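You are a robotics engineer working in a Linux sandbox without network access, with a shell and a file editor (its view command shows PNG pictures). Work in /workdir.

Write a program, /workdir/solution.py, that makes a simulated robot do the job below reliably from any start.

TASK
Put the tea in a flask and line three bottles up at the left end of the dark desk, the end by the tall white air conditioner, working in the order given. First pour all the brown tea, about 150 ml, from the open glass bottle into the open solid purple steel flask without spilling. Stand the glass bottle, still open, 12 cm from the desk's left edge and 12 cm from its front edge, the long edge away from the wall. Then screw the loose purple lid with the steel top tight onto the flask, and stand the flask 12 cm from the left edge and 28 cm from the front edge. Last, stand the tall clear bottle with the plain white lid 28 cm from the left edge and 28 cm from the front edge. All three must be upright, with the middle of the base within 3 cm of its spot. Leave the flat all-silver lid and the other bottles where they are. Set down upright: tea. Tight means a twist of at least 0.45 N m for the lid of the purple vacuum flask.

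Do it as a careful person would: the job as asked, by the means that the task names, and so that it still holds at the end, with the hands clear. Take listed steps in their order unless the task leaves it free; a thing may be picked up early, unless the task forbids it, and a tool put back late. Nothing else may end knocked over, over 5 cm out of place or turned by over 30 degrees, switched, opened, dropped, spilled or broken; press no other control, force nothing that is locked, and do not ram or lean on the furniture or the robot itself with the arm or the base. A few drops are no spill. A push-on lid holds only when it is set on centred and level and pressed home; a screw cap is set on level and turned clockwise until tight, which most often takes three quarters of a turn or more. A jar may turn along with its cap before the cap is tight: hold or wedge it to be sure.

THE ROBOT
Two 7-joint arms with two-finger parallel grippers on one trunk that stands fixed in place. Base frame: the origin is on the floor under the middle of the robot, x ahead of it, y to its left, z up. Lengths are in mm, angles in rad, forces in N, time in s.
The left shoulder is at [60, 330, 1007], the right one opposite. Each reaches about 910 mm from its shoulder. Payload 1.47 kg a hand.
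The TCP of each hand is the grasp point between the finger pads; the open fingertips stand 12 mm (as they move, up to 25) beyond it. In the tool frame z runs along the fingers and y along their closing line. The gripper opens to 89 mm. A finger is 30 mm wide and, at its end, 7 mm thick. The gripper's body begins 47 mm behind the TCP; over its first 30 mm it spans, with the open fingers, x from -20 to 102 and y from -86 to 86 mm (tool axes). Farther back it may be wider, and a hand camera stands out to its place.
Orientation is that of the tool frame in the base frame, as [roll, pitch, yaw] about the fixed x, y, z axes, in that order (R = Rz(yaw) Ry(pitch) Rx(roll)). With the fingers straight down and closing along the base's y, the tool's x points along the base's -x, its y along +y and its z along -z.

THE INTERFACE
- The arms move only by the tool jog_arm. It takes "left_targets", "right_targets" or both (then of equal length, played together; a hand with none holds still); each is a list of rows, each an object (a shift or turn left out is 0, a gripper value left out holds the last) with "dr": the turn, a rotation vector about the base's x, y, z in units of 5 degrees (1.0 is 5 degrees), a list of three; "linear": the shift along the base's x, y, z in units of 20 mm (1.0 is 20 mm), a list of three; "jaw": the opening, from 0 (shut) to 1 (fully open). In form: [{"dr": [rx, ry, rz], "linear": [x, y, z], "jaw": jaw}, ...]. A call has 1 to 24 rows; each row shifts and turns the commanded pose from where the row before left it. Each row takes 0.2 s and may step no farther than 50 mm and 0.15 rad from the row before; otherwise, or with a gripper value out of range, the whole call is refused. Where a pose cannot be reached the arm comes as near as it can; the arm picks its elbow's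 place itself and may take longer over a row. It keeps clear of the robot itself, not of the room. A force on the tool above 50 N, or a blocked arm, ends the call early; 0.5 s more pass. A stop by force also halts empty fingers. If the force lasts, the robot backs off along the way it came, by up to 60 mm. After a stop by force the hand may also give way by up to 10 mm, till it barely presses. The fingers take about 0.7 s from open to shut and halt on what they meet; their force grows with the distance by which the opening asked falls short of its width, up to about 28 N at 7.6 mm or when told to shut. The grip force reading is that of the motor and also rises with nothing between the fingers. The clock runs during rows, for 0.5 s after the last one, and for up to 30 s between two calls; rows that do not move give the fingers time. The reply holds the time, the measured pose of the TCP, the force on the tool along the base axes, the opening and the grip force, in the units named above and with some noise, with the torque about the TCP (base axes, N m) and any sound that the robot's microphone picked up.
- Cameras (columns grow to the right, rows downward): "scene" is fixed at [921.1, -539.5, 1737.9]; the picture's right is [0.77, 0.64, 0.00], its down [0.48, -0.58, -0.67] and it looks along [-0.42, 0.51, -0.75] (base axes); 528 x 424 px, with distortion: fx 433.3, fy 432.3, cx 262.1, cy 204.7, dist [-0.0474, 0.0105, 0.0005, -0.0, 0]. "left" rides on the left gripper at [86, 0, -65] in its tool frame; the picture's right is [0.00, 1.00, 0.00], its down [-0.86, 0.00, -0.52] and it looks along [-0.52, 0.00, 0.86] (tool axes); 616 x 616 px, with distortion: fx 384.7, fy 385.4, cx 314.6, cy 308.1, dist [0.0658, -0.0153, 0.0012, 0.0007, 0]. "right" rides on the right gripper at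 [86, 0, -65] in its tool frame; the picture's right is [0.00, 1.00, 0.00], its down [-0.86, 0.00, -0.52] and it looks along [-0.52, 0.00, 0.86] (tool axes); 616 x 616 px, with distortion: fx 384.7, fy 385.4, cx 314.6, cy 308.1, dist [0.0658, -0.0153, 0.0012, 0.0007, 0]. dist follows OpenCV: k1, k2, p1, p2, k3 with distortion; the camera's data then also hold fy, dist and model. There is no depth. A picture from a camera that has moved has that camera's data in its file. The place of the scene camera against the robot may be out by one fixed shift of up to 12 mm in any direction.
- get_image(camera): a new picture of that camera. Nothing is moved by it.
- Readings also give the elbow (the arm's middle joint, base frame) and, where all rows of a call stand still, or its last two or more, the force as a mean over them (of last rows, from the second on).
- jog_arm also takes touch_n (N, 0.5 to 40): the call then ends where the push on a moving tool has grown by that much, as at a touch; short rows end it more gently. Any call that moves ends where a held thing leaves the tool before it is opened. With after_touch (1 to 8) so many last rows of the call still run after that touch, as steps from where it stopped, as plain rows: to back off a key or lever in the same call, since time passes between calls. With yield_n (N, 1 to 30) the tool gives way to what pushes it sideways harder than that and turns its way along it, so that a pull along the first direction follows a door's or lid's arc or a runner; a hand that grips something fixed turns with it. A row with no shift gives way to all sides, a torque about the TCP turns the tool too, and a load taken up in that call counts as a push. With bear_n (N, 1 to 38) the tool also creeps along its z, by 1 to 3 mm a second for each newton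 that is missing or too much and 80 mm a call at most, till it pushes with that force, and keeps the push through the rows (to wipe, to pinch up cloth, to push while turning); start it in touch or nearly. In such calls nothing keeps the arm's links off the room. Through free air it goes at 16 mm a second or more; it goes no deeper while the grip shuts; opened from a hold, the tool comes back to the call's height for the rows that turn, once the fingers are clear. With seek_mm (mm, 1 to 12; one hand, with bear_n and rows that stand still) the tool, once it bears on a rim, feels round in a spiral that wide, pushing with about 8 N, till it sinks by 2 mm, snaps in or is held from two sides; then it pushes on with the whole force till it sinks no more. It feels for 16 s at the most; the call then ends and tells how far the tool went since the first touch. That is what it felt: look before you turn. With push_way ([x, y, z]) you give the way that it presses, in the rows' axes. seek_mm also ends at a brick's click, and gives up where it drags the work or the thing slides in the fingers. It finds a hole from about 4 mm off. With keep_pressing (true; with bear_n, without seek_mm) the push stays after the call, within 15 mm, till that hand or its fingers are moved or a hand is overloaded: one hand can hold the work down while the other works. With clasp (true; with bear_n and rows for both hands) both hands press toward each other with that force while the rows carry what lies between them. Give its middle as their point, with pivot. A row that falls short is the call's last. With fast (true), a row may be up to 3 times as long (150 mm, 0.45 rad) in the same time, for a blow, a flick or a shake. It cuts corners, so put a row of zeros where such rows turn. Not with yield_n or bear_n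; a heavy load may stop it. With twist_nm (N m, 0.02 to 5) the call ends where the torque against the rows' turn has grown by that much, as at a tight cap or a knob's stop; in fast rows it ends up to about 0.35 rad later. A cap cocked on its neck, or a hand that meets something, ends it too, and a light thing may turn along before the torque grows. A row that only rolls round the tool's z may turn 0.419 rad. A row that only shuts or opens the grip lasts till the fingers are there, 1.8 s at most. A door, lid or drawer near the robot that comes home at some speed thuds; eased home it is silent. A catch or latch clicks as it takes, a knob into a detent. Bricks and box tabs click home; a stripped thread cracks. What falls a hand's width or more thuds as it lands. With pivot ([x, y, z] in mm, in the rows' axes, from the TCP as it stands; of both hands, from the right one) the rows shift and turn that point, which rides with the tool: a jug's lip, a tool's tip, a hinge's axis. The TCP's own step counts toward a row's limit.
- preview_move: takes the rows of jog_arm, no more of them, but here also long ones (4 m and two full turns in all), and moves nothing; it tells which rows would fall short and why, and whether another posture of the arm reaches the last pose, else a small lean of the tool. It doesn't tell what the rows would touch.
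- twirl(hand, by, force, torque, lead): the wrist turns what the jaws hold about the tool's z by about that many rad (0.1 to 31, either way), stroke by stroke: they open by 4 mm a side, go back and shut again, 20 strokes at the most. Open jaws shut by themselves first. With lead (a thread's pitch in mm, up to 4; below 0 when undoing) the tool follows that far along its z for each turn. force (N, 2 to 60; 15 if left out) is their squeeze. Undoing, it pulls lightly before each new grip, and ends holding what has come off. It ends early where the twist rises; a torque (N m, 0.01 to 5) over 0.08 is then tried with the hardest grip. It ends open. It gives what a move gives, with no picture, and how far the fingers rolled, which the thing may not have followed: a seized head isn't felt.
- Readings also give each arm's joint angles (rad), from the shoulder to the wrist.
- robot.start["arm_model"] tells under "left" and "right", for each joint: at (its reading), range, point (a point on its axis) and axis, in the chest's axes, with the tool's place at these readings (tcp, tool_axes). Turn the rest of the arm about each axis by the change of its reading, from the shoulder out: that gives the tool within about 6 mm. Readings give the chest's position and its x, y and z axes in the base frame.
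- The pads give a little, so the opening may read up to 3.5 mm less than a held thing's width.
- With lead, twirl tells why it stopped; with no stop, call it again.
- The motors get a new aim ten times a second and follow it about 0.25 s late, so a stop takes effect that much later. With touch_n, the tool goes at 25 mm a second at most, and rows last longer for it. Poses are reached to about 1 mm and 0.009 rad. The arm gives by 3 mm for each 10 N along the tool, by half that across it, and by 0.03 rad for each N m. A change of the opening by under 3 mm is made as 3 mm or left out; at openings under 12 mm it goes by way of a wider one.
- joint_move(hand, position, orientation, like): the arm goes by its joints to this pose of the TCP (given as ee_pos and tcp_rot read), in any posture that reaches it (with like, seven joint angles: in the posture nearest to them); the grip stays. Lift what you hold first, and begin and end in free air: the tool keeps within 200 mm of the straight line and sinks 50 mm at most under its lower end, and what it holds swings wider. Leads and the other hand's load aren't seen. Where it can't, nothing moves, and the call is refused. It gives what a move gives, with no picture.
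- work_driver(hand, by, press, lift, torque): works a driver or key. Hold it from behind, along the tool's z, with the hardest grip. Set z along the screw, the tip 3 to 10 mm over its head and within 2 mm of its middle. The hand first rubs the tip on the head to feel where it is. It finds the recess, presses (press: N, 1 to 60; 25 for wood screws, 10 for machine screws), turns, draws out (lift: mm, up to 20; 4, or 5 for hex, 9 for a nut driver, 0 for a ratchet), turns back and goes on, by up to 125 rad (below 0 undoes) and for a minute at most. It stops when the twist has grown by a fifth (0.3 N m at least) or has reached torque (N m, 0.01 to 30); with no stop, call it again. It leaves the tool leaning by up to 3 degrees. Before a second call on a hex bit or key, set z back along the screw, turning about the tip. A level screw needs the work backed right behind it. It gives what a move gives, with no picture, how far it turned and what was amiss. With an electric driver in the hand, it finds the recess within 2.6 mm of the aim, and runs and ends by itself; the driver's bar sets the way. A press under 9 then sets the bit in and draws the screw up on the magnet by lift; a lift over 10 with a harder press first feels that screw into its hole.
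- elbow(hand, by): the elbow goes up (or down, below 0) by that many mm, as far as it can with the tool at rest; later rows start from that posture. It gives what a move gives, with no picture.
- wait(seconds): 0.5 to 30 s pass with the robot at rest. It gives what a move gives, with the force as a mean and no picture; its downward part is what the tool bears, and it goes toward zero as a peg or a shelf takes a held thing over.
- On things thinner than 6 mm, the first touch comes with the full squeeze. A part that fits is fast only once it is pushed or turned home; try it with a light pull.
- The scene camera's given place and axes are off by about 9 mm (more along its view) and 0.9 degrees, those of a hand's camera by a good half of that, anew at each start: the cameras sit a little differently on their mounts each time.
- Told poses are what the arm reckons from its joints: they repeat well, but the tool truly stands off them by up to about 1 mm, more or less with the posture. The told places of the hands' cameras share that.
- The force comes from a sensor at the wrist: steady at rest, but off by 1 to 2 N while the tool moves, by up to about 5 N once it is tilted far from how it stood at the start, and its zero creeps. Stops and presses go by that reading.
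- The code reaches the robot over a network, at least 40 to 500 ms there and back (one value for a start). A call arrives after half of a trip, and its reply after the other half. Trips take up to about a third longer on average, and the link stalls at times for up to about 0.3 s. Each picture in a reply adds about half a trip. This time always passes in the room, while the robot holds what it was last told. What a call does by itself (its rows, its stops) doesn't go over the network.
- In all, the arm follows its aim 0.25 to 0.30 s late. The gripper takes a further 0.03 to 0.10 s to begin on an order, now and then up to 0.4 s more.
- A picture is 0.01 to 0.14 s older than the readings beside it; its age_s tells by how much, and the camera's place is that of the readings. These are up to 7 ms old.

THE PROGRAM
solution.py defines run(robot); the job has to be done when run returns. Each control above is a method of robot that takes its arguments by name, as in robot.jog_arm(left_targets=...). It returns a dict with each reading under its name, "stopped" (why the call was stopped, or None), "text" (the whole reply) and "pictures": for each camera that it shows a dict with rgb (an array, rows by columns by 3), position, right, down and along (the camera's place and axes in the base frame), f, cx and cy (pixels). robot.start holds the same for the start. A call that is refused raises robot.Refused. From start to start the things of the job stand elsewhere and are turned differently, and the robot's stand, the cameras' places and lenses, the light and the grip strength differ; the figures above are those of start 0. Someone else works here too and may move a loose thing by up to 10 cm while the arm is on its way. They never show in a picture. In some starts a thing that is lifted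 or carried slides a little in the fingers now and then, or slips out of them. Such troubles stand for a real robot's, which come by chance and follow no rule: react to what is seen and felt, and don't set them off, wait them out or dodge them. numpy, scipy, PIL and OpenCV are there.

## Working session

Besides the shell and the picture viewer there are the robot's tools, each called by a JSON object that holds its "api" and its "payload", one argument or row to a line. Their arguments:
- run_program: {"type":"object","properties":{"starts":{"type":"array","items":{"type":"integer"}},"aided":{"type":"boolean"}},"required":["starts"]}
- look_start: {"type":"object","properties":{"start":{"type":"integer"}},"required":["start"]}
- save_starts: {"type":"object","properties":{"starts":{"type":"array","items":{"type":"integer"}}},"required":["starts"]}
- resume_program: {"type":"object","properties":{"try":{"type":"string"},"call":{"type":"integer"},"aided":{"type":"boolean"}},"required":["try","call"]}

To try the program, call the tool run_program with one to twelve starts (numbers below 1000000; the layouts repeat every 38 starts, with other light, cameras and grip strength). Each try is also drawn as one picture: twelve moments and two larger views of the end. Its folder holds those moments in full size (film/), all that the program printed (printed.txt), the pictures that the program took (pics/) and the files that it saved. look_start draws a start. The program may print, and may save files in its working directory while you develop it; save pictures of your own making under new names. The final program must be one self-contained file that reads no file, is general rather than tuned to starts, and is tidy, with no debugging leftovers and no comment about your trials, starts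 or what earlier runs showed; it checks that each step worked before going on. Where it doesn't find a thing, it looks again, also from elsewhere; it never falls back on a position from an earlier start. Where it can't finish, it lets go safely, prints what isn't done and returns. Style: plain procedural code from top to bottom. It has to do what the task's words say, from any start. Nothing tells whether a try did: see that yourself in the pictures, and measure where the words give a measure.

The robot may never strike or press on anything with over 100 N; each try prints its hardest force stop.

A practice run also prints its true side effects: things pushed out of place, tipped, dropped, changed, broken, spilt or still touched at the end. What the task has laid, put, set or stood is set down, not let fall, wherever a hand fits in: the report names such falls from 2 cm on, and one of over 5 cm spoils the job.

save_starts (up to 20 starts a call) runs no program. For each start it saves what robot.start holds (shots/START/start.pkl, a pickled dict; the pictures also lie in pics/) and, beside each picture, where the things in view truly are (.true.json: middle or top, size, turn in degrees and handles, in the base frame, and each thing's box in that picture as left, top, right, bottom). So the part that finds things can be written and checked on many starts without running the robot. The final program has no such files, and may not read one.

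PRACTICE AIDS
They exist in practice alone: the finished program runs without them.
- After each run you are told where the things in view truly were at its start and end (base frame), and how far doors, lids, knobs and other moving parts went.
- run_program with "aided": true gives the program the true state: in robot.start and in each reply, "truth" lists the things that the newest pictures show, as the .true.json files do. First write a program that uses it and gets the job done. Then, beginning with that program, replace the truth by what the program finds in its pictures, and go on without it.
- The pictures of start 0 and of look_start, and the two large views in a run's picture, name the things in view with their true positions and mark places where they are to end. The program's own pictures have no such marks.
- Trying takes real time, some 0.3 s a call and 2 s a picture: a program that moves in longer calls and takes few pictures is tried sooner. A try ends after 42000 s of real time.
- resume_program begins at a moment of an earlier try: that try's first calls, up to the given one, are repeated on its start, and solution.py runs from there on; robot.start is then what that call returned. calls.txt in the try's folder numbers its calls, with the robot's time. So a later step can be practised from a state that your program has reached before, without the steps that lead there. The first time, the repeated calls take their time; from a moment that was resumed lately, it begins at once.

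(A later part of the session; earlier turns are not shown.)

```bash
cd /workdir; cat dev/p/2plan.py dev/p/9hooks.py
```

```text
# ---------------------------------------------------------------- planning

# Balls (x, y, z, radius in tool axes) that cover the load, the fingers, the camera and the body of a hand.
HAND_BALLS = np.array([
    (0, 0, 7, 38), (0, 53, 5, 15), (0, -53, 5, 15), (0, 58, -25, 15), (0, -58, -25, 15), (0, 72, -55, 16),
    (0, -72, -55, 16), (92, 0, -73, 19), (0, 25, -70, 28), (0, -25, -70, 28), (0, 15, -115, 38), (0, -15, -115, 38),
    (-45, 0, -80, 18), (-45, 0, -103, 18), (0, 0, -165, 42), (0, 0, -210, 48), (0, 0, -250, 52)], float)
RADII = np.r_[HAND_BALLS[:, 3], 55, 55, 50, 45, 50, 55, 65, 58, 58, 55]


def forward(hand, joints):
    """For a batch of postures: the TCP, the tool axes, and a point on and the axis of each joint."""
    model = robot.start['arm_model'][hand]
    rot = np.tile(np.array(now['chest axes']).T, (len(joints), 1, 1))
    shift = np.array(now['chest position'])
    points, axes = [], []
    for i, (point, axis) in enumerate(zip(np.array(model['point']), np.array(model['axis']))):
        axis = axis / np.linalg.norm(axis)
        points.append(rot @ point + shift)
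        axes.append(rot @ axis)
        cross = np.cross(np.eye(3), axis)
        angle = (joints[:, i] - model['at'][i])[:, None, None]
        rot = rot @ (np.eye(3) + np.sin(angle) * cross + (1 - np.cos(angle)) * (cross @ cross))
        shift = points[-1] - rot @ point
    return rot @ model['tcp'] + shift, rot @ np.array(model['tool_axes']).T, np.stack(points, 1), np.stack(axes, 1)


def follow(hand, joints, position, rot, damping=1e-4):
    """The least joint motion toward a pose, as the arm itself makes it, and how far off the pose was."""
    tcp, tool, points, axes = forward(hand, joints)
    error = np.c_[(position - tcp) / 300, turn_between(tool, rot)]
    jac = np.concatenate([np.cross(axes, tcp[:, None] - points) / 300, axes], 2)
    step = apply(jac, np.linalg.solve(jac.transpose(0, 2, 1) @ jac + damping * np.eye(6), error[..., None])[..., 0])
    return joints + step / np.maximum(1, 2 * np.abs(step).max(1))[:, None], 300 * np.linalg.norm(error, axis=1)


def balls(hand, joints):
    """Middles of the balls that cover the hand and the arm; their sizes are RADII."""
    tcp, tool, points, axes = forward(hand, joints)
    elbow, wrist, forearm, hinge = points[:, 3], points[:, 4], axes[:, 4], axes[:, 5]
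    forearm = forearm * np.sign(((wrist - elbow) * forearm).sum(1))[:, None]
    arm = [wrist + 25 * hinge, wrist - 55 * hinge, wrist - 80 * forearm - 55 * hinge,
           wrist - 140 * forearm - 45 * hinge, wrist - 190 * forearm, wrist - 260 * forearm,
           elbow, elbow + 50 * axes[:, 3], elbow - 50 * axes[:, 3], (elbow + points[:, 0]) / 2]
    return np.concatenate([tcp[:, None] + HAND_BALLS[:, :3] @ tool.transpose(0, 2, 1), np.stack(arm, 1)], 1)


def obstacles(hand, ignore):
    """Rows of x, y, lowest z, highest z, radius, padding: the things, the mast, the arms' feet, the other arm."""
    rows = [(*at[name][:2], 0, DESK + SIZE[name][1], SIZE[name][0], 0) for name in standing(*ignore)]
    if not desk:
        rows.append((2380, 0, 0, DESK + 250, 2000, 0))   # till it is surveyed, bottles may stand anywhere on the desk
    rows += [(0, 0, 0, 2000, 35, 0)] + [(*shoulder(h)[:2], 0, 1050, 60, 0) for h in SIDE]
    if 'arm' not in ignore:
        rows += [(*ball, ball[2], 0, radius + 10)
                 for ball, radius in zip(balls(OTHER[hand], posture(OTHER[hand])[None])[0], RADII)]
    return np.array(rows)


def room(hand, joints, around):
    """The least margin of each posture: to obstacles, to the desk, to the joint limits and to full stretch."""
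    low, high = np.array(robot.start['arm_model'][hand]['range']).T
    ball = balls(hand, joints)
    x, y, z = ball.transpose(2, 0, 1)[..., None]
    beside = np.maximum(np.hypot(x - around[:, 0], y - around[:, 1]) - around[:, 4], 0)
    over = np.maximum(np.maximum(around[:, 2] - z, z - around[:, 3]), 0)
    gap = (np.hypot(beside, over) - around[:, 5] - RADII[:, None]).min((1, 2))
    before_desk = np.maximum((desk['corner'] - ball) @ desk['back'], 0) if desk else 0
    to_desk = (np.hypot(np.maximum(ball[..., 2] - DESK, 0), before_desk) - RADII)[:, 7:].min(1)
    to_limit = 100 * np.minimum(joints - low, high - joints).min(1)
    return np.min([gap, to_desk, to_limit, 100 * (joints[:, 3] - .5)], 0)


def rehearse(hand, first, poses, ignore, swing):
    """Play the arm through a batch of ways, each from its first posture.

    Returns those postures, a cost that grows as the margins shrink, and which of the ways are safe.
    """
    low, high = np.array(robot.start['arm_model'][hand]['range']).T
    cost, safe = np.zeros(len(first)), np.ones(len(first), bool)

    def judge(joints, around, least, miss=0):
        margin = np.where(miss < 8, room(hand, joints, around), -1)
        cost[safe] += np.exp(-np.maximum(margin, 0) / 12)
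        safe[safe] = margin > least
        cost[~safe] += 2

    if swing:
        for _ in range(20):
            first, miss = follow(hand, first, *poses[0], damping=1e-3)
            first = np.clip(first, low + .15, high - .15)
        cost += .03 * np.linalg.norm(first - posture(hand), axis=1)
        around = obstacles(hand, ())
        for part in np.linspace(1, .1, 10):
            if safe.any():
                judge(posture(hand) + part * (first[safe] - posture(hand)), around, 10, miss[safe])
    joints, around = first.copy(), obstacles(hand, ignore)
    for (p0, r0), (p1, r1) in zip(poses, poses[1:]):
        spin = turn_between(r0, r1)
        steps = int(max(np.linalg.norm(p1 - p0, axis=1).mean() / 25, np.linalg.norm(spin, axis=1).mean() / .1)) + 1
        for part in np.arange(1, steps + 1) / steps:
            if safe.any():
                target = p0[safe] + part * (p1 - p0)[safe], turn(spin[safe], part) @ r0[safe]
                after, miss = follow(hand, follow(hand, joints[safe], *target)[0], *target)
                cost[safe] += ((after - joints[safe]) ** 2).sum(1)
                joints[safe] = after
                judge(after, around, 3, miss)
    return first, cost, safe


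def plan(hand, way, ranges, ignore=(), swing=True):
    """Choose the numbers, within their ranges, for which way(*numbers) leaves the arm the most room.

    With swing, the arm may take any posture at the way's first pose; else it goes on from the one it has.
    Returns the numbers and that first posture, or None if there is no safe choice.
    """
    count = (400 if swing else 60) * len(ranges)
    low, high = np.array(ranges, float).T
    choices, first = random.uniform(low, high, (count, len(ranges))), np.tile(posture(hand), (count, 1))
    if swing:
        first[count // 4:] = random.uniform([-1.8, -1.2, -1.8, 1, -3, -1.5, -3], [1.8, 1.2, 1.8, 2.8, 3, 2.5, 3],
                                            first[count // 4:].shape)
    best = None
    for spread in (.15, .07, 0):
        poses = [(np.broadcast_to(p, (len(first), 3)), np.broadcast_to(r, (len(first), 3, 3)))
                 for p, r in ([] if swing else [pose(hand)]) + way(*choices.T)]
        first, cost, safe = rehearse(hand, first, poses, ignore, swing)
        order = np.lexsort((cost, ~safe))
        if safe.any():
            best = choices[order[0]], first[order[0]]
        parents = np.resize(order[:count // 30], count // 3)
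        scatter = spread * (np.arange(len(parents)) > 0)[:, None]
        choices = np.clip(random.normal(choices[parents], scatter * (high - low)), low, high)
        first = random.normal(first[parents], 2.5 * scatter * swing)
    return best


# ---------------------------------------------------------------- moving

def pose(hand):
    return np.array(now[hand + '_ee_pos']), Rotation.from_euler('xyz', now[hand + '_tcp_rot']).as_matrix()


def facing(hand):
    """The yaw and the pitch of a hand whose fingers close level."""
    rot = pose(hand)[1]
    return np.arctan2(rot[0, 1], -rot[1, 1]), np.arctan2(-rot[2, 2], rot[2, 0])


def posture(hand):
    return np.array(now[hand + '_joint angles'])


def move(hand, poses, step=25, spin=.1, **options):
    """Go through the poses on straight lines. Returns whether the hand got to the last one."""
    position, rot = pose(hand)
    rows = []
    for next_position, next_rot in poses:
        shift, rotation = next_position - position, turn_between(rot, next_rot)
        count = int(max(np.linalg.norm(shift) / step, np.linalg.norm(rotation) / spin)) + 1
        rows += [{'linear': (shift / count / 20).tolist(), 'dr': (np.degrees(rotation) / count / 5).tolist()}] * count
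        position, rot = next_position, next_rot
    for i in range(0, len(rows), 24):
        now.update(robot.jog_arm(**{hand + '_targets': rows[i:i + 24]}, **options))
        if now['stopped']:
            return False
    return np.linalg.norm(pose(hand)[0] - position) < 5 and np.linalg.norm(turn_between(pose(hand)[1], rot)) < .05


def shifted(hand, by):
    position, rot = pose(hand)
    return [(position + by, rot)]


def swing_to(hand, way, ranges, ignore=()):
    """Plan a way, and go to its first pose in the posture that suits the rest. Returns the numbers chosen."""
    for _ in range(3):
        planned = plan(hand, way, ranges, ignore)
        if planned is None:
            continue
        choice, joints = planned
        position, rot = way(*choice)[0]
        try:
            now.update(robot.joint_move(hand=hand, position=position.tolist(), like=joints.tolist(),
                                        orientation=Rotation.from_matrix(rot).as_euler('xyz').tolist()))
        except robot.Refused:
            continue
        if np.abs(posture(hand) - joints).max() < .3 and move(hand, [(position, rot)]):
            return choice
    return None


def set_jaw(hand, opening):
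    now.update(robot.jog_arm(**{hand + '_targets': [{'jaw': opening}]}))


def pause(hand, seconds=.6):
    """Rest for a moment. Returns the mean downward load on the hand."""
    now.update(robot.wait(seconds=seconds))
    return -now[hand + '_force'][2]


def park(hand):
    """Take an empty hand out of the way. If that fails, the other hand's plans go round it."""
    aside = above(shoulder(hand) + [280, 200 * SIDE[hand], 0], 430)
    if hand not in held and apart(pose(hand)[0], aside) > 10:
        swing_to(hand, lambda yaw, pitch: [(aside, aim(yaw, pitch))], [(-.4, .4), (1.1, 1.6)])


def face(hand, point, about, distance=120, height=380, pitch=.75):
    """Bring a hand's camera to face a point on the desk, at about that yaw. Returns whether it got there."""
    def way(yaw):
        return [(above(point - distance * heading(yaw), height), aim(yaw, pitch))]
    return any(swing_to(hand, way, [(about - by, about + by)]) is not None for by in (.15, .5))




# ================= development hooks
import pickle, time, warnings
warnings.filterwarnings('ignore')
np.set_printoptions(precision=2, suppress=True, linewidth=200)
NAMES = {'yellow glass tea bottle': 'jar', 'purple vacuum flask': 'flask', 'lid of the purple vacuum flask': 'lid',
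         'clear bottle with the white lid': 'clear bottle', 'green water bottle': 'green bottle'}
import builtins
LOG = []
def print(*a):
    LOG.append(' '.join(str(x) for x in a))
LAST, SEEN, SH, TAG, FULL = {}, set(), [], [], {}
def _watch(r):
    if 'truth' not in r: return
    SEEN.clear()
    for t in r['truth']:
        if t['name'] in NAMES:
            n = NAMES[t['name']]; c = np.array(t['centre']); SEEN.add(n)
            rel = ''
            for h in ('left', 'right'):
                p, R = np.array(FULL[h + '_ee_pos']), Rotation.from_euler('xyz', FULL[h + '_tcp_rot']).as_matrix()
                if np.linalg.norm(c - p) < 130: rel += f' in {h[0]} {((c - p) @ R).round(1)}'
            if n in LAST and np.abs(c - LAST[n]).max() > 1.5:
                print('      ~', n, c, 'tilt', t['tilt'], 'yaw', t['yaw'], rel, '' if n in held.values() or (n in ('flask', 'lid') and 'closed flask' in held.values()) or np.abs(c - LAST[n]).max() < 6 else 'FREE')
            LAST[n] = c
class Spy:
    def __init__(s, r): s.r = r; s.start = r.start; s.Refused = r.Refused; s.n = 0; FULL.update(r.start); _watch(r.start)
    def __getattr__(s, name):
        def call(**kw):
            import sys
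            s.n += 1
            who = '>'.join(f for f in [sys._getframe(i).f_code.co_name for i in (3, 2, 1)] if f not in ('run', '_run'))
            try: r = getattr(s.r, name)(**kw)
            except s.Refused as e:
                print(s.n, who, name, 'REFUSED', str(e)[:200]); raise
            FULL.update(r)
            if name == 'get_image':
                TAG.append([who+'>'+'>'.join(sys._getframe(i).f_code.co_name for i in (5,4))])
                p = dict(r['pictures'][kw['camera']]); p['rgb'] = cv2.imencode('.png', p['rgb'])[1]
                SH.append(dict(n=s.n, tag=TAG[-1], cam=kw['camera'], pic=p, held=dict(held), at=dict(at), truth=r.get('truth'),
                               r={k: v for k, v in FULL.items() if k.startswith(('left', 'right', 'time'))}))
            else:
                h = kw.get('hand') or ('left' if 'left_targets' in kw else 'right' if 'right_targets' in kw else s.h)
                s.h = h
                extra = [l for l in r['text'].split('\n') if not l.startswith(('time', 'left_', 'right_', 'chest', 'left joints', 'right joints', 'stops so', 'hardest'))]
                extra = [e.replace('the force on the tool changed by as much as was asked', 'TOUCH').split('; the commanded')[0][:260] for e in extra]
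                print(s.n, who, h[0], 't%.0f' % r['time'], np.array(r[h + '_ee_pos']).round(1).tolist(), 'q', np.array(r[h + '_joint angles']).round(1).tolist(), 'F', r[h + '_force'], 'w', r[h + '_gripper_width'], *(['T', r[h + '_torque'], r[OTHER[h] + '_torque'], r['fingers rolled']] if name == 'twirl' else []), *extra)
            _watch(r)
            return r
        return call
_plan = plan
def plan(hand, way, ranges, *a, **k):
    t = time.time(); r = _plan(hand, way, ranges, *a, **k)
    print('   plan', hand, way.__qualname__.split('.')[0], None if r is None else r[0], '%.1fs' % (time.time() - t))
    return r
_track = track
def track(view, name, reach):
    old = at[name]; p, sc = locate(view, name, old, reach); ok = _track(view, name, reach)
    n = 'flask' if name == 'closed flask' else name
    if TAG: TAG[-1].append(name)
    print('   track', view['hand'][0], name, reach, '%.2f' % sc, 'shift %.1f' % apart(p, old), 'err', (p - LAST[n])[:2].round(1) if n in LAST else p.round(1), '' if ok else 'UNSEEN')
    return ok
_inspect = inspect_jar
def inspect_jar():
    r = _inspect(); print('   jar slid, tea', r); return r
_survey = survey
def survey():
    _survey(); print('   survey', desk, mount, {n: ((p - LAST[n])[:2] if n in LAST else p).round(1) for n, p in at.items()})
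    if SURVEY_ONLY: raise SystemExit
SURVEY_ONLY = False
_run = run
def run(r):
    try: _run(Spy(r))
    except SystemExit: pass
    except Exception:
        import traceback; print('CRASH', traceback.format_exc()[-600:])
    finally:
        pickle.dump(SH, open('shots.pkl', 'wb')); open('log.txt', 'w').write('\n'.join(LOG) + '\n')
        for l in [l for l in LOG if any(k in l for k in ('CRASH', 'FREE', 'left the tool', 'heard', 'leant', 'REFUSED', 'Not done', 'out of reach', 'UNSEEN'))][:6]: builtins.print(l[:200] if 'CRASH' not in l else l)
```

```bash
cd /workdir; cat dev/p/3job.py
```

```text
# ---------------------------------------------------------------- picking and placing

def way_down(position, yaw, pitch):
    """From over the bottles down to a grasp, the last stretch along the fingers."""
    rot = aim(yaw, pitch)
    ready = position - 70 * rot[..., 2]
    return [(above(position - 70 * heading(yaw), HOVER), aim(yaw, .8)), (ready + 45 * UP, rot), (ready, rot),
            (position, rot)]


def way_in(name, place, yaw):
    height, short, pitch, _ = GRASP[name]
    return way_down(place + height * UP - short * heading(yaw), yaw, pitch)


def way_to(name, place, yaw, lift):
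    """Carry a thing to the place, set it down, and leave it."""
    poses = way_in(name, place, yaw)[::-1]
    return [(poses[0][0] + lift * UP, poses[0][1])] + poses


def lift_for(name, start, place):
    """Things are carried close over the desk, unless something stands near the straight way."""
    line = np.linspace(start, place, 40)
    blocked = any(np.linalg.norm(line - at[other], axis=1).min()
                  < min(SIZE[name][0] + SIZE[other][0] + 30, apart(start, at[other]) - 5) for other in standing(name))
    return OVER if blocked else 25


def holds(hand):
    return hand in held and abs(now[hand + '_gripper_width'] - GRASP[held[hand]][3]) < 5


def let_go(hand):
    """Open the fingers, draw them back and rise over the bottles."""
    set_jaw(hand, 1)
    held.pop(hand, None)
    hover, higher, ready, _ = way_down(pose(hand)[0], *facing(hand))
    if not move(hand, [ready], touch_n=15) and now['stopped']:
        move(hand, [ready], touch_n=15)
    if ready[0][2] < DESK + 265:
        move(hand, [higher, hover])


def approach(hand, name, yaw):
    """Bring the open fingers round a thing, looking on the way. Turns back if anything has left its place."""
    planned, passed = dict(at), [pose(hand)]
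    for stage, part in ((1, .3), (1, .5), (1, 1), (2, 1), (3, 1)):
        if not look(hand, name) or any(apart(at[other], planned[other]) > 12 for other in at):
            break
        (p0, r0), (p1, r1) = pose(hand), way_in(name, at[name], yaw)[stage]
        if not move(hand, [(p0 + part * (p1 - p0), turn(turn_between(r0, r1), part) @ r0)], touch_n=10):
            break
        passed.append(pose(hand))
    else:
        return True
    move(hand, passed[::-1], step=15)
    return False


def pick(hand, name, onward, ranges):
    """Take a thing and lift it a little, in a posture that suits the way onward(*numbers) too.

    Returns whether the hand holds it.
    """
    def way(yaw, *numbers):
        poses = way_in(name, at[name], yaw)
        return poses + [(poses[-1][0] + 15 * UP, poses[-1][1])] + onward(*numbers)

    for _ in range(5):
        straight = bearing(hand, at[name])
        choice = swing_to(hand, way, [(straight - 1.1, straight + 1.1)] + ranges, ignore=(name,))
        if choice is None:
            return False
        if approach(hand, name, choice[0]):
            empty = pause(hand)
            set_jaw(hand, 0)
            held[hand] = name
            if holds(hand) and move(hand, shifted(hand, 15 * UP), step=5):
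                weight = pause(hand) - empty
                if holds(hand) and (weight > 1.2 or name == 'lid'):   # the lid is too light to weigh
                    return True
            let_go(hand)
        find(hand, name)
    return False


def lower(hand, by):
    """Lower what the hand holds till it touches. Returns whether it did."""
    return not move(hand, shifted(hand, -by * UP), step=2, touch_n=4) and holds(hand)


def carry(hand, place):
    """Carry what the hand holds to the place and lower it. Returns whether it stands there, still held."""
    name = held[hand]
    height, short, pitch, _ = GRASP[name]

    def below():
        return above(pose(hand)[0] + short * heading(facing(hand)[0]), 0)

    def way(yaw, swivel):
        risen = above(pose(hand)[0], max(height + lift, pose(hand)[0][2] - DESK))
        return [(risen, aim(facing(hand)[0] + swivel, pitch))] + way_to(name, place, yaw, lift)

    lift, straight = lift_for(name, below(), place), bearing(hand, place)
    planned = plan(hand, way, [(straight - 1.2, straight + 1.2), (-.4, .4)], swing=False)
    if planned is None:
        return False
    risen, over, (position, rot) = way(*planned[0])[:3]
    guard = {} if lift == OVER else {'touch_n': 3.5}   # a load that slides down to the desk must not be dragged
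    arrived = move(hand, [risen, over, (position + 25 * UP, rot)], step=15, **guard)
    if is_free(below()[None], name):
        at[name] = below()
    return arrived and holds(hand) and lower(hand, 35)


def put_down(hand):
    """Stand what the hand holds at its last place, or else right below, and let go."""
    if holds(hand) and not carry(hand, at[held[hand]]) and holds(hand):
        lower(hand, pose(hand)[0][2] - DESK - GRASP[held[hand]][0] + 10)
    let_go(hand)


def bring(hand, name, place):
    """Take a thing to a place. Returns whether it stands there, still held; if not, the hand is empty."""
    straight = bearing(hand, place)
    if hand in held or pick(hand, name, lambda yaw: way_to(name, place, yaw, lift_for(name, at[name], place)),
                            [(straight - 1.2, straight + 1.2)]):
        if carry(hand, place):
            return True
        put_down(hand)
        find(hand, name)
    return False


def stand(hand, name, place):
    """Stand a thing on a place, see that it stands there, and draw back. The other hand is the last resort."""
    for hand in [hand] * 4 + [OTHER[hand]] * 2:
        park(OTHER[hand])
        if bring(hand, name, place):
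            let_go(hand)
            find(hand, name)
        if apart(at[name], place) < 15:
            return
    raise RuntimeError(f'the {name} could not be stood in its place')


# ---------------------------------------------------------------- the tea

POURING_YAWS = [(-.4, 1.1), (.2, 1.6)]


def pour_pose(yaw, tilt, slid=0.):
    """The pose that holds the jar's lip over the flask's mouth, or beside it while the tilt is small."""
    height, short, pitch, _ = GRASP['jar']
    left, tip = heading(yaw + np.pi / 2), turn(-heading(yaw), tilt + 0 * yaw)
    lip = (SIZE['jar'][1] - height - slid) * UP + 30 * left + short * heading(yaw)
    early = max(0, 1.25 - tilt)
    mouth = above(at['flask'], SIZE['flask'][1] + 14 + 10 * early) - (8 + 70 * early) * left
    return mouth - apply(tip, lip), tip @ aim(yaw, pitch)


def way_of_pouring(yaw, spot_yaw):
    """Tip the jar over the flask and back, then take it to its spot."""
    poses = [pour_pose(yaw, tilt) for tilt in (0, .6, 1.25, 1.7, 2.15, 1.7, 1.25, .6, 0)]
    risen = above(poses[-1][0], GRASP['jar'][0] + OVER), poses[-1][1]
    return poses + [risen] + way_to('jar', on_desk(*SPOT['jar']), spot_yaw, OVER)


def inspect_jar():
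    """Look into the upright jar. Returns how far it has slid down in the fingers, and whether it holds tea."""
    height, short, _, _ = GRASP['jar']
    view = take_view('right')
    unslid = pose('right')[0] - height * UP + short * heading(facing('right')[0])
    place, score = locate(view, 'jar', unslid - 8 * UP, 4, rise=8)
    bottom = grid(place + 10 * UP, 22, 4).T[..., None]
    brown = sample(view, 'red', *bottom) - sample(view, 'light', *bottom) > 3.5
    return (unslid - place)[2] * (score > FAINT / 1.5), brown.mean() > .1


def watch_flask():
    """Have the left camera look at the flask from the side away from the jar."""
    for _ in range(3):
        expected = at['flask']
        if face('left', expected, -1.25, distance=240, height=HOVER, pitch=.35):
            watching = pose('left')[0]
            find('left', 'flask')
            if apart(at['flask'], expected) < 30 and apart(pose('left')[0], watching) < 5:
                return
    raise RuntimeError('the flask could not be kept in view')


def pour():
    """Tip the held jar over the flask, by stages, while the flask is seen in place. Returns whether it ran dry."""
    watch_flask()
    planned = plan('right', way_of_pouring, POURING_YAWS, ignore=('arm',), swing=False)
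    if planned is None or not holds('right'):
        return False
    yaw, tilt = planned[0][0], 0
    if not move('right', [pour_pose(yaw, 0)], step=15):
        return False
    slid, _ = inspect_jar()
    for end, by in ((1.2, .1), (1.44, .02), (1.68, .02), (1.92, .02), (2.16, .02)):
        if not holds('right') or not look('left', 'flask'):
            break
        tipped = move('right', [pour_pose(yaw, t, slid) for t in np.arange(tilt + by, end + by / 2, by)], 15, .11)
        tilt = np.arccos(np.clip((pose('right')[1] @ aim(yaw, GRASP['jar'][2]).T)[2, 2], -1, 1))
        if not tipped:
            break
        pause('right', 1.5 if tilt > 2 else .7)
    upright = move('right', [pour_pose(yaw, t, slid) for t in np.linspace(tilt, 0, 22)[1:]], 15, .11)
    return upright and holds('right') and tilt > 2 and not inspect_jar()[1]


def pour_tea():
    """Empty the jar into the flask. It stays in the right hand."""
    for _ in range(4):
        if not pick('right', 'jar', way_of_pouring, POURING_YAWS):
            break
        if pour():
            return
        put_down('right')
        park('left')
        find('right', 'jar')
    raise RuntimeError('the jar could not be emptied')


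# ---------------------------------------------------------------- the lid

def work_place():
    """The place near the desk's front edge, nearest to the flask, over which the left hand can stand upright."""
    line = [on_desk(130, from_left) for from_left in range(240, 800, 5)]
    return min((place for place in line if apart(place, shoulder('left')) < 555),
               key=lambda place: apart(place, at['flask']))


def fetch_lid(place):
    """Take the lid in the left hand and wait with it beside the work place. Returns whether it is there."""
    def way(yaw):
        clear = above(at['lid'] - 60 * heading(bearing('left', at['lid'])), 120)
        waiting = above(place + 100 * desk['back'] - 200 * desk['right'], 260)
        return [(position, aim(yaw, np.pi / 2)) for position in (
            clear, above(place, 260), waiting, above(place - 60 * heading(yaw), 264), above(place, 255))]

    straight = bearing('left', place)
    park('right')
    if not pick('left', 'lid', way, [(straight - 1.2, straight + 1.2)]):
        stand('right', 'lid', on_desk(100, 290))   # hand it over by way of the desk
        return False
    planned = plan('left', way, [(straight - 1.5, straight + 1.5)], swing=False)
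    if planned and move('left', way(*planned[0])[:3], step=15) and holds('left'):
        return True
    put_down('left')
    find('left', 'lid')
    return False


def seat_lid():
    """Set the held lid on the held flask. Returns whether it went down over the neck."""
    rot = aim(facing('left')[0], np.pi / 2)
    if not move('left', [(above(at['flask'] - 60 * rot[:, 0], 264), rot)], step=15):
        return False
    view = take_view('left')
    lid, score = locate(view, 'steel top', pose('left')[0] - 30 * UP, 6, rise=10)
    if score < FAINT or not track(view, 'flask', 10):
        return False
    grip = pose('left')[0] - lid

    def seated():
        return holds('left') and (pose('left')[0] - grip)[2] < DESK + SIZE['flask'][1] - 6

    if move('left', [(above(at['flask'], 225) + grip, rot)], step=15) and lower('left', 44) and not seated():
        now.update(robot.jog_arm(left_targets=[{}] * 3, bear_n=8, seek_mm=4))
    if not seated():
        return False
    set_jaw('left', .95)
    return move('left', shifted('left', (GRASP['lid'][0] - grip[2]) * UP), step=5, touch_n=10)


def screw_lid():
    """Turn the seated lid clockwise. Returns whether it ran down its thread and then took the full twist."""
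    rolled = 0
    for _ in range(5):
        now.update(robot.twirl(hand='left', by=6., force=25, torque=.6, lead=4))
        rolled += now['fingers rolled']
        if 'rose to the torque' in now['text']:
            if rolled > 3:
                return True
            now.update(robot.twirl(hand='left', by=-rolled - 1, force=25, lead=-4))   # it sits askew
            return False
    raise RuntimeError('the lid does not get tight')


def close_flask():
    """The right hand holds the flask on the desk while the left one screws the lid on."""
    place = work_place()
    for _ in range(8):
        if 'left' in held and not holds('left'):
            let_go('left')
            park('left')
            if 'right' in held:
                let_go('right')
            find('right', 'lid')
        if 'left' not in held and not fetch_lid(place):
            continue
        if 'right' not in held and not bring('right', 'flask', place):
            continue
        if seat_lid() and screw_lid():
            break
        set_jaw('left', 0)
        if not move('left', [(above(pose('left')[0], 264), pose('left')[1])], step=5, touch_n=8) and holds('left'):
            raise RuntimeError('the lid is stuck askew')
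    else:
        raise RuntimeError('the lid could not be put on')
    at['closed flask'] = at.pop('flask')
    del at['lid']
    held['right'] = 'closed flask'
    let_go('left')
    closed = look('left', 'closed flask')
    park('left')
    let_go('right')
    if not closed:
        find('right', 'closed flask')


# ---------------------------------------------------------------- the job

def check_spots():
    """See that all three still stand on their spots, and put back any that does not."""
    for name in SPOT:
        park('right')
        face('left', at[name], bearing('left', at[name]))
        find('left', name)
        if apart(at[name], on_desk(*SPOT[name])) > 18:
            stand('left', name, on_desk(*SPOT[name]))


def run(given_robot):
    global robot
    robot = given_robot
    now.update(robot.start)
    to_do = ['pour the tea', 'stand the glass bottle', 'close the flask', 'stand the flask', 'stand the clear bottle',
             'check the three spots']
    try:
        survey()
        park('left')
        pour_tea()
        to_do.pop(0)
        stand('right', 'jar', on_desk(*SPOT['jar']))
        to_do.pop(0)
        close_flask()
        to_do.pop(0)
        stand('left', 'closed flask', on_desk(*SPOT['closed flask']))
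        to_do.pop(0)
        stand('right', 'clear bottle', on_desk(*SPOT['clear bottle']))
        to_do.pop(0)
        check_spots()
    except (RuntimeError, robot.Refused) as trouble:
        print(f'Not done: {", ".join(to_do)}. Reason: {trouble}.')
        for hand in sorted(held):
            put_down(hand)
    for hand in SIDE:
        park(hand)
```

```bash
cd /workdir; for d in runs/011_*; do echo $d; grep -h "survey {" $d/log.txt | sed 's/array//g' | cut -c1-700; done; cat runs/011_start16/log.txt | cut -c1-200 | head -80; cat dev/ds.py; cat dev/v1.py
```

```text
runs/011_start11
   survey {'corner': ([340.5, 348. , 875. ]), 'back': ([ 1., -0., -0.]), 'right': ([-0., -1., -0.])} {'left': ([-4.47, -3.73,  3.2 , -1.49,  1.48, -3.04]), 'right': ([-2.14, -2.44, -3.06,  0.1 , -0.68, -2.53])} {'flask': ([-1.4,  0.2]), 'lid': ([-0.9, -0.2]), 'clear bottle': ([-2. ,  0.6]), 'jar': ([-0.9, -0.1]), 'green bottle': ([-0.2, -0.3])}
runs/011_start12
   survey {'corner': ([341.01, 348.  , 875.  ]), 'back': ([ 1.,  0., -0.]), 'right': ([-0., -1., -0.])} {'left': ([-5.56,  3.82, -2.7 ,  1.43,  1.6 , -2.22]), 'right': ([ 3.67,  1.42,  8.42, -0.28, -1.37, -0.08])} {'flask': ([ 0.3, -0.2]), 'lid': ([ 1.7, -0.3]), 'clear bottle': ([-0.3, -0.2]), 'jar': ([ 0.8, -0.1]), 'green bottle': ([ 1. , -0.1])}
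runs/011_start13
   survey {'corner': ([395.49, 349.03, 875.  ]), 'back': ([ 1., -0., -0.]), 'right': ([-0., -1., -0.])} {'left': ([ 1.47, -3.07,  0.3 , -1.32, -4.05,  2.33]), 'right': ([0.41, 3.26, 1.01, 1.35, 0.77, 2.17])} {'flask': ([-0. , -1.6]), 'lid': ([ 0.4, -0.1]), 'clear bottle': ([-0.1, -2. ]), 'jar': ([-0.5, -1.4]), 'green bottle': ([-2.1, -0.6])}
runs/011_start14
   survey {'corner': ([337.74, 401.82, 875.  ]), 'back': ([ 1.,  0., -0.]), 'right': ([-0., -1., -0.])} {'left': ([ 2.9 , -4.97, -1.25, -1.47, -0.44,  0.27]), 'right': ([ 1.91,  2.26,  4.08,  0.47,  1.11, -2.09])} {'flask': ([-0.7,  1.2]), 'lid': ([-0.3,  1.5]), 'clear bottle': ([-1.4,  0.9]), 'jar': ([-0.2,  1.3]), 'green bottle': ([0.1, 0.8])}
runs/011_start15
   survey {'corner': ([345.  , 301.28, 875.  ]), 'back': ([ 1., -0., -0.]), 'right': ([-0., -1., -0.])} {'left': ([-0.4 ,  5.66, -0.17, -1.18,  0.92,  0.61]), 'right': ([-2.02,  3.4 , -0.25, -2.48,  2.13,  0.1 ])} {'flask': ([0.8, 0.4]), 'lid': ([1.7, 0.8]), 'clear bottle': ([0.4, 0.3]), 'jar': ([0.7, 0.3]), 'green bottle': ([ 1.6, -0.5])}
runs/011_start16
runs/011_start17
   survey {'corner': ([339.25, 398.81, 875.  ]), 'back': ([ 1.,  0., -0.]), 'right': ([-0., -1., -0.])} {'left': ([ 3.91,  3.94, -6.53,  0.31,  1.61, -3.94]), 'right': ([ 1.67, -3.59, -4.08,  0.66,  1.15, -0.75])} {'flask': ([-0.1,  0. ]), 'lid': ([1. , 0.1]), 'clear bottle': ([-1.3, -0.6]), 'jar': ([ 0.5, -0.2]), 'green bottle': ([ 0.7, -1.1])}
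runs/011_start18
   survey {'corner': ([394.5 , 349.03, 875.  ]), 'back': ([ 1., -0., -0.]), 'right': ([-0., -1., -0.])} {'left': ([ 5.24, -1.67,  8.78, -0.79,  0.46,  1.41]), 'right': ([ 0.54,  3.09, -0.33, -0.29, -1.79,  0.99])} {'flask': ([ 0.8, -0.5]), 'lid': ([1.6, 0.3]), 'clear bottle': ([-1.5, -0.9]), 'jar': ([ 0.7, -0.6]), 'green bottle': ([ 1. , -0.8])}
runs/011_start20
   survey {'corner': ([391.5, 349.5, 875. ]), 'back': ([ 1., -0., -0.]), 'right': ([-0., -1., -0.])} {'left': ([-4.73, -0.82, -1.9 , -1.62,  0.68, -0.27]), 'right': ([-7.17,  2.36,  5.59, -0.23, -0.56, -0.53])} {'flask': ([-2.5,  0.7]), 'lid': ([-1.5,  0.4]), 'clear bottle': ([-3.1,  1.2]), 'jar': ([-1.2,  0.5]), 'green bottle': ([-0.3,  0.3])}
runs/011_start21
   survey {'corner': ([339.75, 300.  , 875.  ]), 'back': ([ 1.,  0., -0.]), 'right': ([-0., -1., -0.])} {'left': ([-1.56, -2.27,  6.87,  2.71,  0.61, -0.17]), 'right': ([-3.11, -1.44,  2.1 , -0.55,  0.6 , -0.25])} {'flask': ([-0.4,  1.2]), 'lid': ([0.3, 1.7]), 'clear bottle': ([-1.2,  0.8]), 'jar': ([-0.3,  1. ]), 'green bottle': ([0.1, 0.7])}
runs/011_start22
   survey {'corner': ([339.51, 348.  , 875.  ]), 'back': ([ 1.,  0., -0.]), 'right': ([-0., -1., -0.])} {'left': ([-1.96,  0.39, -3.74,  2.48,  0.88,  1.93]), 'right': ([-0.09, -0.67,  5.81, -0.82,  1.62, -0.61])} {'flask': ([-1.2, -0. ]), 'lid': ([-0.6,  0.2]), 'clear bottle': ([-1.4,  0. ]), 'jar': ([-1.1, -0. ]), 'green bottle': ([-0.4, -0.5])}
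runs/011_start23
   survey {'corner': ([292.5 , 300.04, 875.  ]), 'back': ([ 1., -0., -0.]), 'right': ([-0., -1., -0.])} {'left': ([ 1.91, -1.76, -1.84,  1.04, -0.85,  2.71]), 'right': ([ 2.35,  1.21, -9.32,  0.95,  0.14, -0.48])} {'flask': ([ 0.3, -0.5]), 'lid': ([1.2, 0.2]), 'clear bottle': ([-0.1, -1.3]), 'jar': ([ 0.3, -0.7]), 'green bottle': ([-1.1, -0.8])}
   plan right park [0.4 1.6] 0.7s
1 survey>park>swing_to r t3 [339.6, -530.5, 1305.1] q [0.0, -0.1, -0.5, 1.1, -0.1, 2.2, -1.0] F [-0.1, 0.0, 0.2] w 89.0
2 park>swing_to>move r t4 [340.7, -529.3, 1305.0] q [0.0, -0.1, -0.5, 1.1, -0.1, 2.1, -1.0] F [-0.1, -0.2, -0.1] w 89.0
   plan left face [-0.25] 0.2s
3 face><genexpr>>swing_to l t9 [443.7, -100.2, 1255.7] q [0.6, -0.1, 0.4, 1.6, -0.6, 1.0, 0.9] F [-1.4, 0.8, 0.0] w 89.0
4 <genexpr>>swing_to>move l t10 [443.7, -100.2, 1254.6] q [0.6, -0.1, 0.4, 1.6, -0.6, 1.0, 0.9] F [-1.6, 0.7, 0.2] w 89.0
   plan left face [-1.05] 0.3s
6 face><genexpr>>swing_to l t13 [500.8, -95.4, 1254.8] q [0.5, -0.0, 0.1, 1.6, 0.4, 0.8, -0.5] F [-2.1, -0.3, -2.3] w 89.0
7 <genexpr>>swing_to>move l t14 [499.2, -96.4, 1255.5] q [0.5, -0.0, 0.2, 1.6, 0.4, 0.8, -0.5] F [-2.4, -0.3, -2.4] w 89.0
   plan left face [0.12] 0.3s
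9 face><genexpr>>swing_to l t18 [360.4, 236.0, 1255.0] q [0.5, -0.4, 0.1, 1.7, 2.6, -1.3, -2.3] F [-0.9, 0.6, 1.2] w 89.0
10 <genexpr>>swing_to>move l t19 [360.8, 236.0, 1255.2] q [0.5, -0.4, 0.1, 1.7, 2.6, -1.3, -2.3] F [-1.0, 0.6, 1.3] w 89.0
   plan left park [-0.4   1.55] 0.6s
12 survey>park>swing_to l t26 [339.6, 530.2, 1304.7] q [-0.4, -0.1, -0.2, 1.1, -0.0, 2.1, -1.0] F [0.0, 0.1, 0.0] w 89.0
13 park>swing_to>move l t27 [340.6, 529.6, 1304.8] q [-0.4, -0.1, -0.2, 1.1, -0.0, 2.1, -1.0] F [-0.4, 0.1, 0.1] w 89.0
   plan right face [1.25] 1.0s
14 face><genexpr>>swing_to r t29 [522.4, -243.0, 1254.7] q [0.1, -0.2, -0.3, 1.6, 0.8, 1.5, -1.4] F [-0.5, 0.2, -0.4] w 89.0
15 <genexpr>>swing_to>move r t30 [521.3, -244.5, 1255.3] q [0.1, -0.2, -0.3, 1.6, 0.8, 1.5, -1.4] F [-0.7, 0.0, -0.2] w 89.0
   plan right face [-0.35] 1.1s
17 face><genexpr>>swing_to r t35 [447.2, -89.1, 1255.4] q [-0.0, -0.4, 0.7, 1.8, -0.4, 1.2, 1.1] F [0.5, 0.3, -0.4] w 89.0
18 <genexpr>>swing_to>move r t36 [447.3, -89.2, 1255.1] q [-0.0, -0.4, 0.7, 1.8, -0.4, 1.2, 1.1] F [0.2, 0.5, 0.0] w 89.0
   plan right face [0.15] 1.1s
20 face><genexpr>>swing_to r t40 [481.4, -357.7, 1254.6] q [-1.0, -0.2, 0.5, 1.5, -2.5, -1.2, 2.5] F [0.4, 0.4, -0.2] w 89.0
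21 <genexpr>>swing_to>move r t41 [481.5, -357.9, 1255.9] q [-1.0, -0.2, 0.5, 1.5, -2.5, -1.2, 2.5] F [0.3, 0.6, -0.4] w 89.0
   plan right face [0.87] 0.8s
23 face><genexpr>>swing_to r t48 [522.5, -401.3, 1255.1] q [-0.3, -0.2, -0.2, 1.7, 0.8, 1.5, -1.4] F [-0.9, 0.1, -0.3] w 89.0
24 <genexpr>>swing_to>move r t48 [522.4, -401.5, 1255.0] q [-0.3, -0.2, -0.2, 1.7, 0.8, 1.5, -1.4] F [-0.4, 0.2, -0.3] w 89.0
   plan right park [0.4  1.32] 2.2s
26 survey>park>swing_to r t66 [339.8, -530.1, 1305.1] q [-0.6, -0.3, -0.1, 1.3, 0.2, 2.0, -1.1] F [0.1, 0.3, -0.2] w 89.0
27 park>swing_to>move r t67 [339.9, -530.0, 1305.1] q [-0.6, -0.3, -0.1, 1.3, 0.2, 2.0, -1.1] F [-0.3, 0.1, 0.1] w 89.0
   plan left face [0.15] 0.7s
28 face><genexpr>>swing_to l t71 [441.5, -148.1, 1255.2] q [1.2, 0.4, 0.0, 1.0, -0.8, 1.5, 1.3] F [-0.9, 0.6, 1.2] w 89.0
29 <genexpr>>swing_to>move l t72 [441.3, -147.8, 1255.3] q [1.2, 0.3, 0.0, 1.1, -0.8, 1.5, 1.3] F [-1.3, 0.7, 1.3] w 89.0
   plan left face [-0.74] 0.7s
31 face><genexpr>>swing_to l t76 [471.8, -118.8, 1256.2] q [2.2, -0.2, -1.2, 1.6, -0.5, 0.8, 0.4] F [-1.9, 0.1, -1.3] w 89.0
32 <genexpr>>swing_to>move l t78 [471.2, -119.7, 1253.8] q [2.2, -0.2, -1.2, 1.7, -0.5, 0.8, 0.4] F [-1.9, 0.2, -1.4] w 89.0
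   plan left face [0.55] 0.8s
34 face><genexpr>>swing_to l t80 [377.2, 187.4, 1255.2] q [1.0, -0.6, -0.0, 2.0, -0.8, 1.7, 1.4] F [-0.4, 1.0, 1.8] w 89.0
35 <genexpr>>swing_to>move l t81 [378.3, 186.6, 1255.2] q [1.0, -0.6, -0.0, 2.0, -0.8, 1.7, 1.4] F [-0.4, 1.2, 2.3] w 89.0
   plan left park [0.4 1.6] 1.6s
37 survey>park>swing_to l t85 [339.6, 530.0, 1305.6] q [-0.1, -0.1, -0.4, 1.1, -0.1, 2.2, -0.2] F [-0.5, 0.2, 0.2] w 89.0
38 park>swing_to>move l t86 [340.4, 529.9, 1304.4] q [-0.1, -0.1, -0.4, 1.1, -0.0, 2.2, -0.2] F [-0.4, -0.1, -0.3] w 89.0
   plan right face [1.45] 0.6s
39 face><genexpr>>swing_to r t88 [545.6, -248.1, 1255.0] q [-0.3, 0.1, 0.1, 1.4, 0.8, 1.7, -1.5] F [-0.7, 0.2, 0.1] w 89.0
40 <genexpr>>swing_to>move r t89 [545.6, -249.7, 1254.6] q [-0.3, 0.1, 0.1, 1.4, 0.8, 1.7, -1.5] F [-0.7, 0.3, -0.3] w 89.0
   plan right face [0.22] 0.4s
42 face><genexpr>>swing_to r t94 [443.3, -156.5, 1255.4] q [1.4, -0.2, -0.5, 1.5, 2.5, -1.2, -2.5] F [-0.3, 0.5, 0.0] w 89.0
43 <genexpr>>swing_to>move r t95 [442.4, -155.6, 1254.1] q [1.4, -0.2, -0.5, 1.5, 2.5, -1.2, -2.5] F [0.0, 0.6, -0.4] w 89.0
   plan right face [0.55] 0.5s
45 face><genexpr>>swing_to r t99 [497.6, -403.2, 1254.7] q [-0.4, -0.4, -0.0, 1.9, 0.7, 1.2, -1.1] F [-0.3, 0.5, -0.1] w 89.0
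46 <genexpr>>swing_to>move r t100 [498.3, -402.2, 1254.8] q [-0.4, -0.4, -0.0, 1.9, 0.7, 1.2, -1.1] F [-0.4, 0.6, -0.1] w 89.0
   plan right face [1.15] 0.4s
48 face><genexpr>>swing_to r t103 [551.0, -419.8, 1254.9] q [-0.5, 0.1, -0.1, 1.3, 0.8, 1.8, -1.6] F [-0.8, 0.2, 0.1] w 89.0
49 <genexpr>>swing_to>move r t104 [551.0, -419.3, 1255.1] q [-0.5, 0.1, -0.1, 1.3, 0.8, 1.8, -1.6] F [-0.8, 0.2, 0.1] w 89.0
   plan right park [0.4  1.16] 0.6s
51 survey>park>swing_to r t135 [339.4, -530.2, 1304.9] q [-0.8, -0.3, -0.1, 1.5, 0.4, 1.9, -1.1] F [-0.3, 0.3, 0.2] w 89.0
52 park>swing_to>move r t136 [340.8, -529.9, 1305.1] q [-0.8, -0.3, -0.1, 1.5, 0.4, 1.9, -1.1] F [-0.4, 0.5, 0.2] w 89.0
   plan left face [-0.65] 0.4s
53 face><genexpr>>swing_to l t140 [464.4, -57.4, 1254.7] q [0.5, -0.2, 0.2, 1.8, -0.0, 0.7, 0.1] F [-2.1, 0.5, -1.3] w 89.0
54 <genexpr>>swing_to>move l t140 [464.3, -57.0, 1255.8] q [0.5, -0.2, 0.2, 1.8, -0.0, 0.7, 0.1] F [-1.9, 0.3, -1.5] w 89.0
   plan left face [-1.45] 0.4s
56 face><genexpr>>swing_to l t143 [545.7, -80.9, 1255.2] q [0.4, 0.2, 0.1, 1.2, 0.7, 1.2, -1.0] F [-1.8, -0.7, -3.6] w 89.0
57 <genexpr>>swing_to>move l t144 [545.6, -81.0, 1254.9] q [0.4, 0.2, 0.1, 1.2, 0.7, 1.2, -1.0] F [-2.1, -0.2, -3.7] w 89.0
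   plan left face [-0.25] 0.3s
59 face><genexpr>>swing_to l t149 [363.2, 280.2, 1254.7] q [1.0, -0.7, -0.3, 1.8, 2.6, -1.2, -2.7] F [-1.5, 0.6, 0.1] w 89.0
60 <genexpr>>swing_to>move l t150 [364.6, 279.6, 1255.9] q [1.0, -0.7, -0.3, 1.8, 2.6, -1.2, -2.7] F [-1.3, 0.5, 0.0] w 89.0
   plan left park [-0.4   1.34] 0.7s
62 survey>park>swing_to l t156 [339.8, 530.2, 1305.7] q [1.2, 0.4, -2.4, 1.3, 0.6, 2.1, -1.4] F [-0.4, -0.2, -0.3] w 89.0
63 park>swing_to>move l t157 [340.6, 529.8, 1304.2] q [1.2, 0.4, -2.4, 1.3, 0.6, 2.1, -1.4] F [-0.8, 0.3, -0.1] w 89.0
   plan right face [0.95] 0.3s
64 face><genexpr>>swing_to r t159 [490.3, -227.2, 1255.0] q [-0.2, -0.4, 0.1, 1.9, 0.8, 1.3, -1.2] F [-0.8, 0.1, -0.4] w 89.0
65 <genexpr>>swing_to>move r t160 [490.3, -228.2, 1254.7] q [-0.2, -0.4, 0.1, 1.9, 0.8, 1.3, -1.2] F [-0.4, 0.3, -0.1] w 89.0
   plan right face [-0.46] 0.2s
67 face><genexpr>>swing_to r t164 [452.3, -76.4, 1254.8] q [-0.2, -0.4, 0.9, 1.7, -0.4, 1.3, 1.2] F [0.0, 0.5, -0.1] w 89.0
68 <genexpr>>swing_to>move r t165 [452.2, -77.6, 1255.3] q [-0.3, -0.4, 0.9, 1.7, -0.4, 1.3, 1.2] F [-0.1, 0.7, 0.1] w 89.0
   plan right face [-0.55] 0.4s
70 face><genexpr>>swing_to r t168 [497.6, -277.2, 1254.5] q [0.4, -0.5, 0.0, 2.0, -0.7, 1.2, 1.1] F [-0.3, 0.2, 0.0] w 89.0
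71 <genexpr>>swing_to>move r t168 [497.7, -277.0, 1255.8] q [0.4, -0.5, 0.0, 2.0, -0.7, 1.2, 1.1] F [-0.1, 0.5, 0.0] w 89.0
   plan right face [0.36] 0.4s
73 face><genexpr>>swing_to r t173 [487.9, -352.2, 1254.8] q [-0.4, -0.1, -0.0, 1.4, -2.6, -1.2, 2.4] F [-0.2, 0.4, 0.0] w 89.0
import pickle,glob,cv2,numpy as np,vk,json
L=vk.layouts()
NAMES={'yellow glass tea bottle':'jar','purple vacuum flask':'flask','lid of the purple vacuum flask':'lid','clear bottle with the white lid':'clear bottle','green water bottle':'green bottle'}
def run(name):
    SH=pickle.load(open(f'/workdir/runs/{name}/shots.pkl','rb'));i=int(name.split('start')[1])%38;l=L[i]
    last={n:np.r_[l[k],z] for n,k,z in (('jar','tea',956),('flask','flask',977),('lid','lid',893),('clear bottle','clear',976),('green bottle','green',981))}
    for s in SH:
        s['pic']['rgb']=cv2.imdecode(s['pic']['rgb'],1);s['seen']=set();s['run']=name
        for t in s['truth'] or []:
            if t['name'] in NAMES: last[NAMES[t['name']]]=np.array(t['centre']);s['seen'].add(NAMES[t['name']])
        s['true']=dict(last);s['corner']=l['corner']
    return SH
def start(i):
    s=pickle.load(open(f'/workdir/shots/{i}/start.pkl','rb'));l=L[i%38]
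    s['true']={n:np.r_[l[k],875] for n,k in (('jar','tea'),('flask','flask'),('lid','lid'),('clear bottle','clear'),('green bottle','green'))};s['corner']=l['corner']
    return s
def bgr(p): return cv2.cvtColor(p['rgb'],cv2.COLOR_RGB2BGR)
import ds,mont,sys
name=sys.argv[1]; idx=eval(sys.argv[2])
SH=ds.run(name)
ims=[ds.bgr(SH[i]['pic']) for i in idx]
mont.mont(ims,'z.png',int(sys.argv[3]),int(sys.argv[4]),[f"{i} {SH[i]['cam']} {SH[i]['tag'][-1]}" for i in idx])
```

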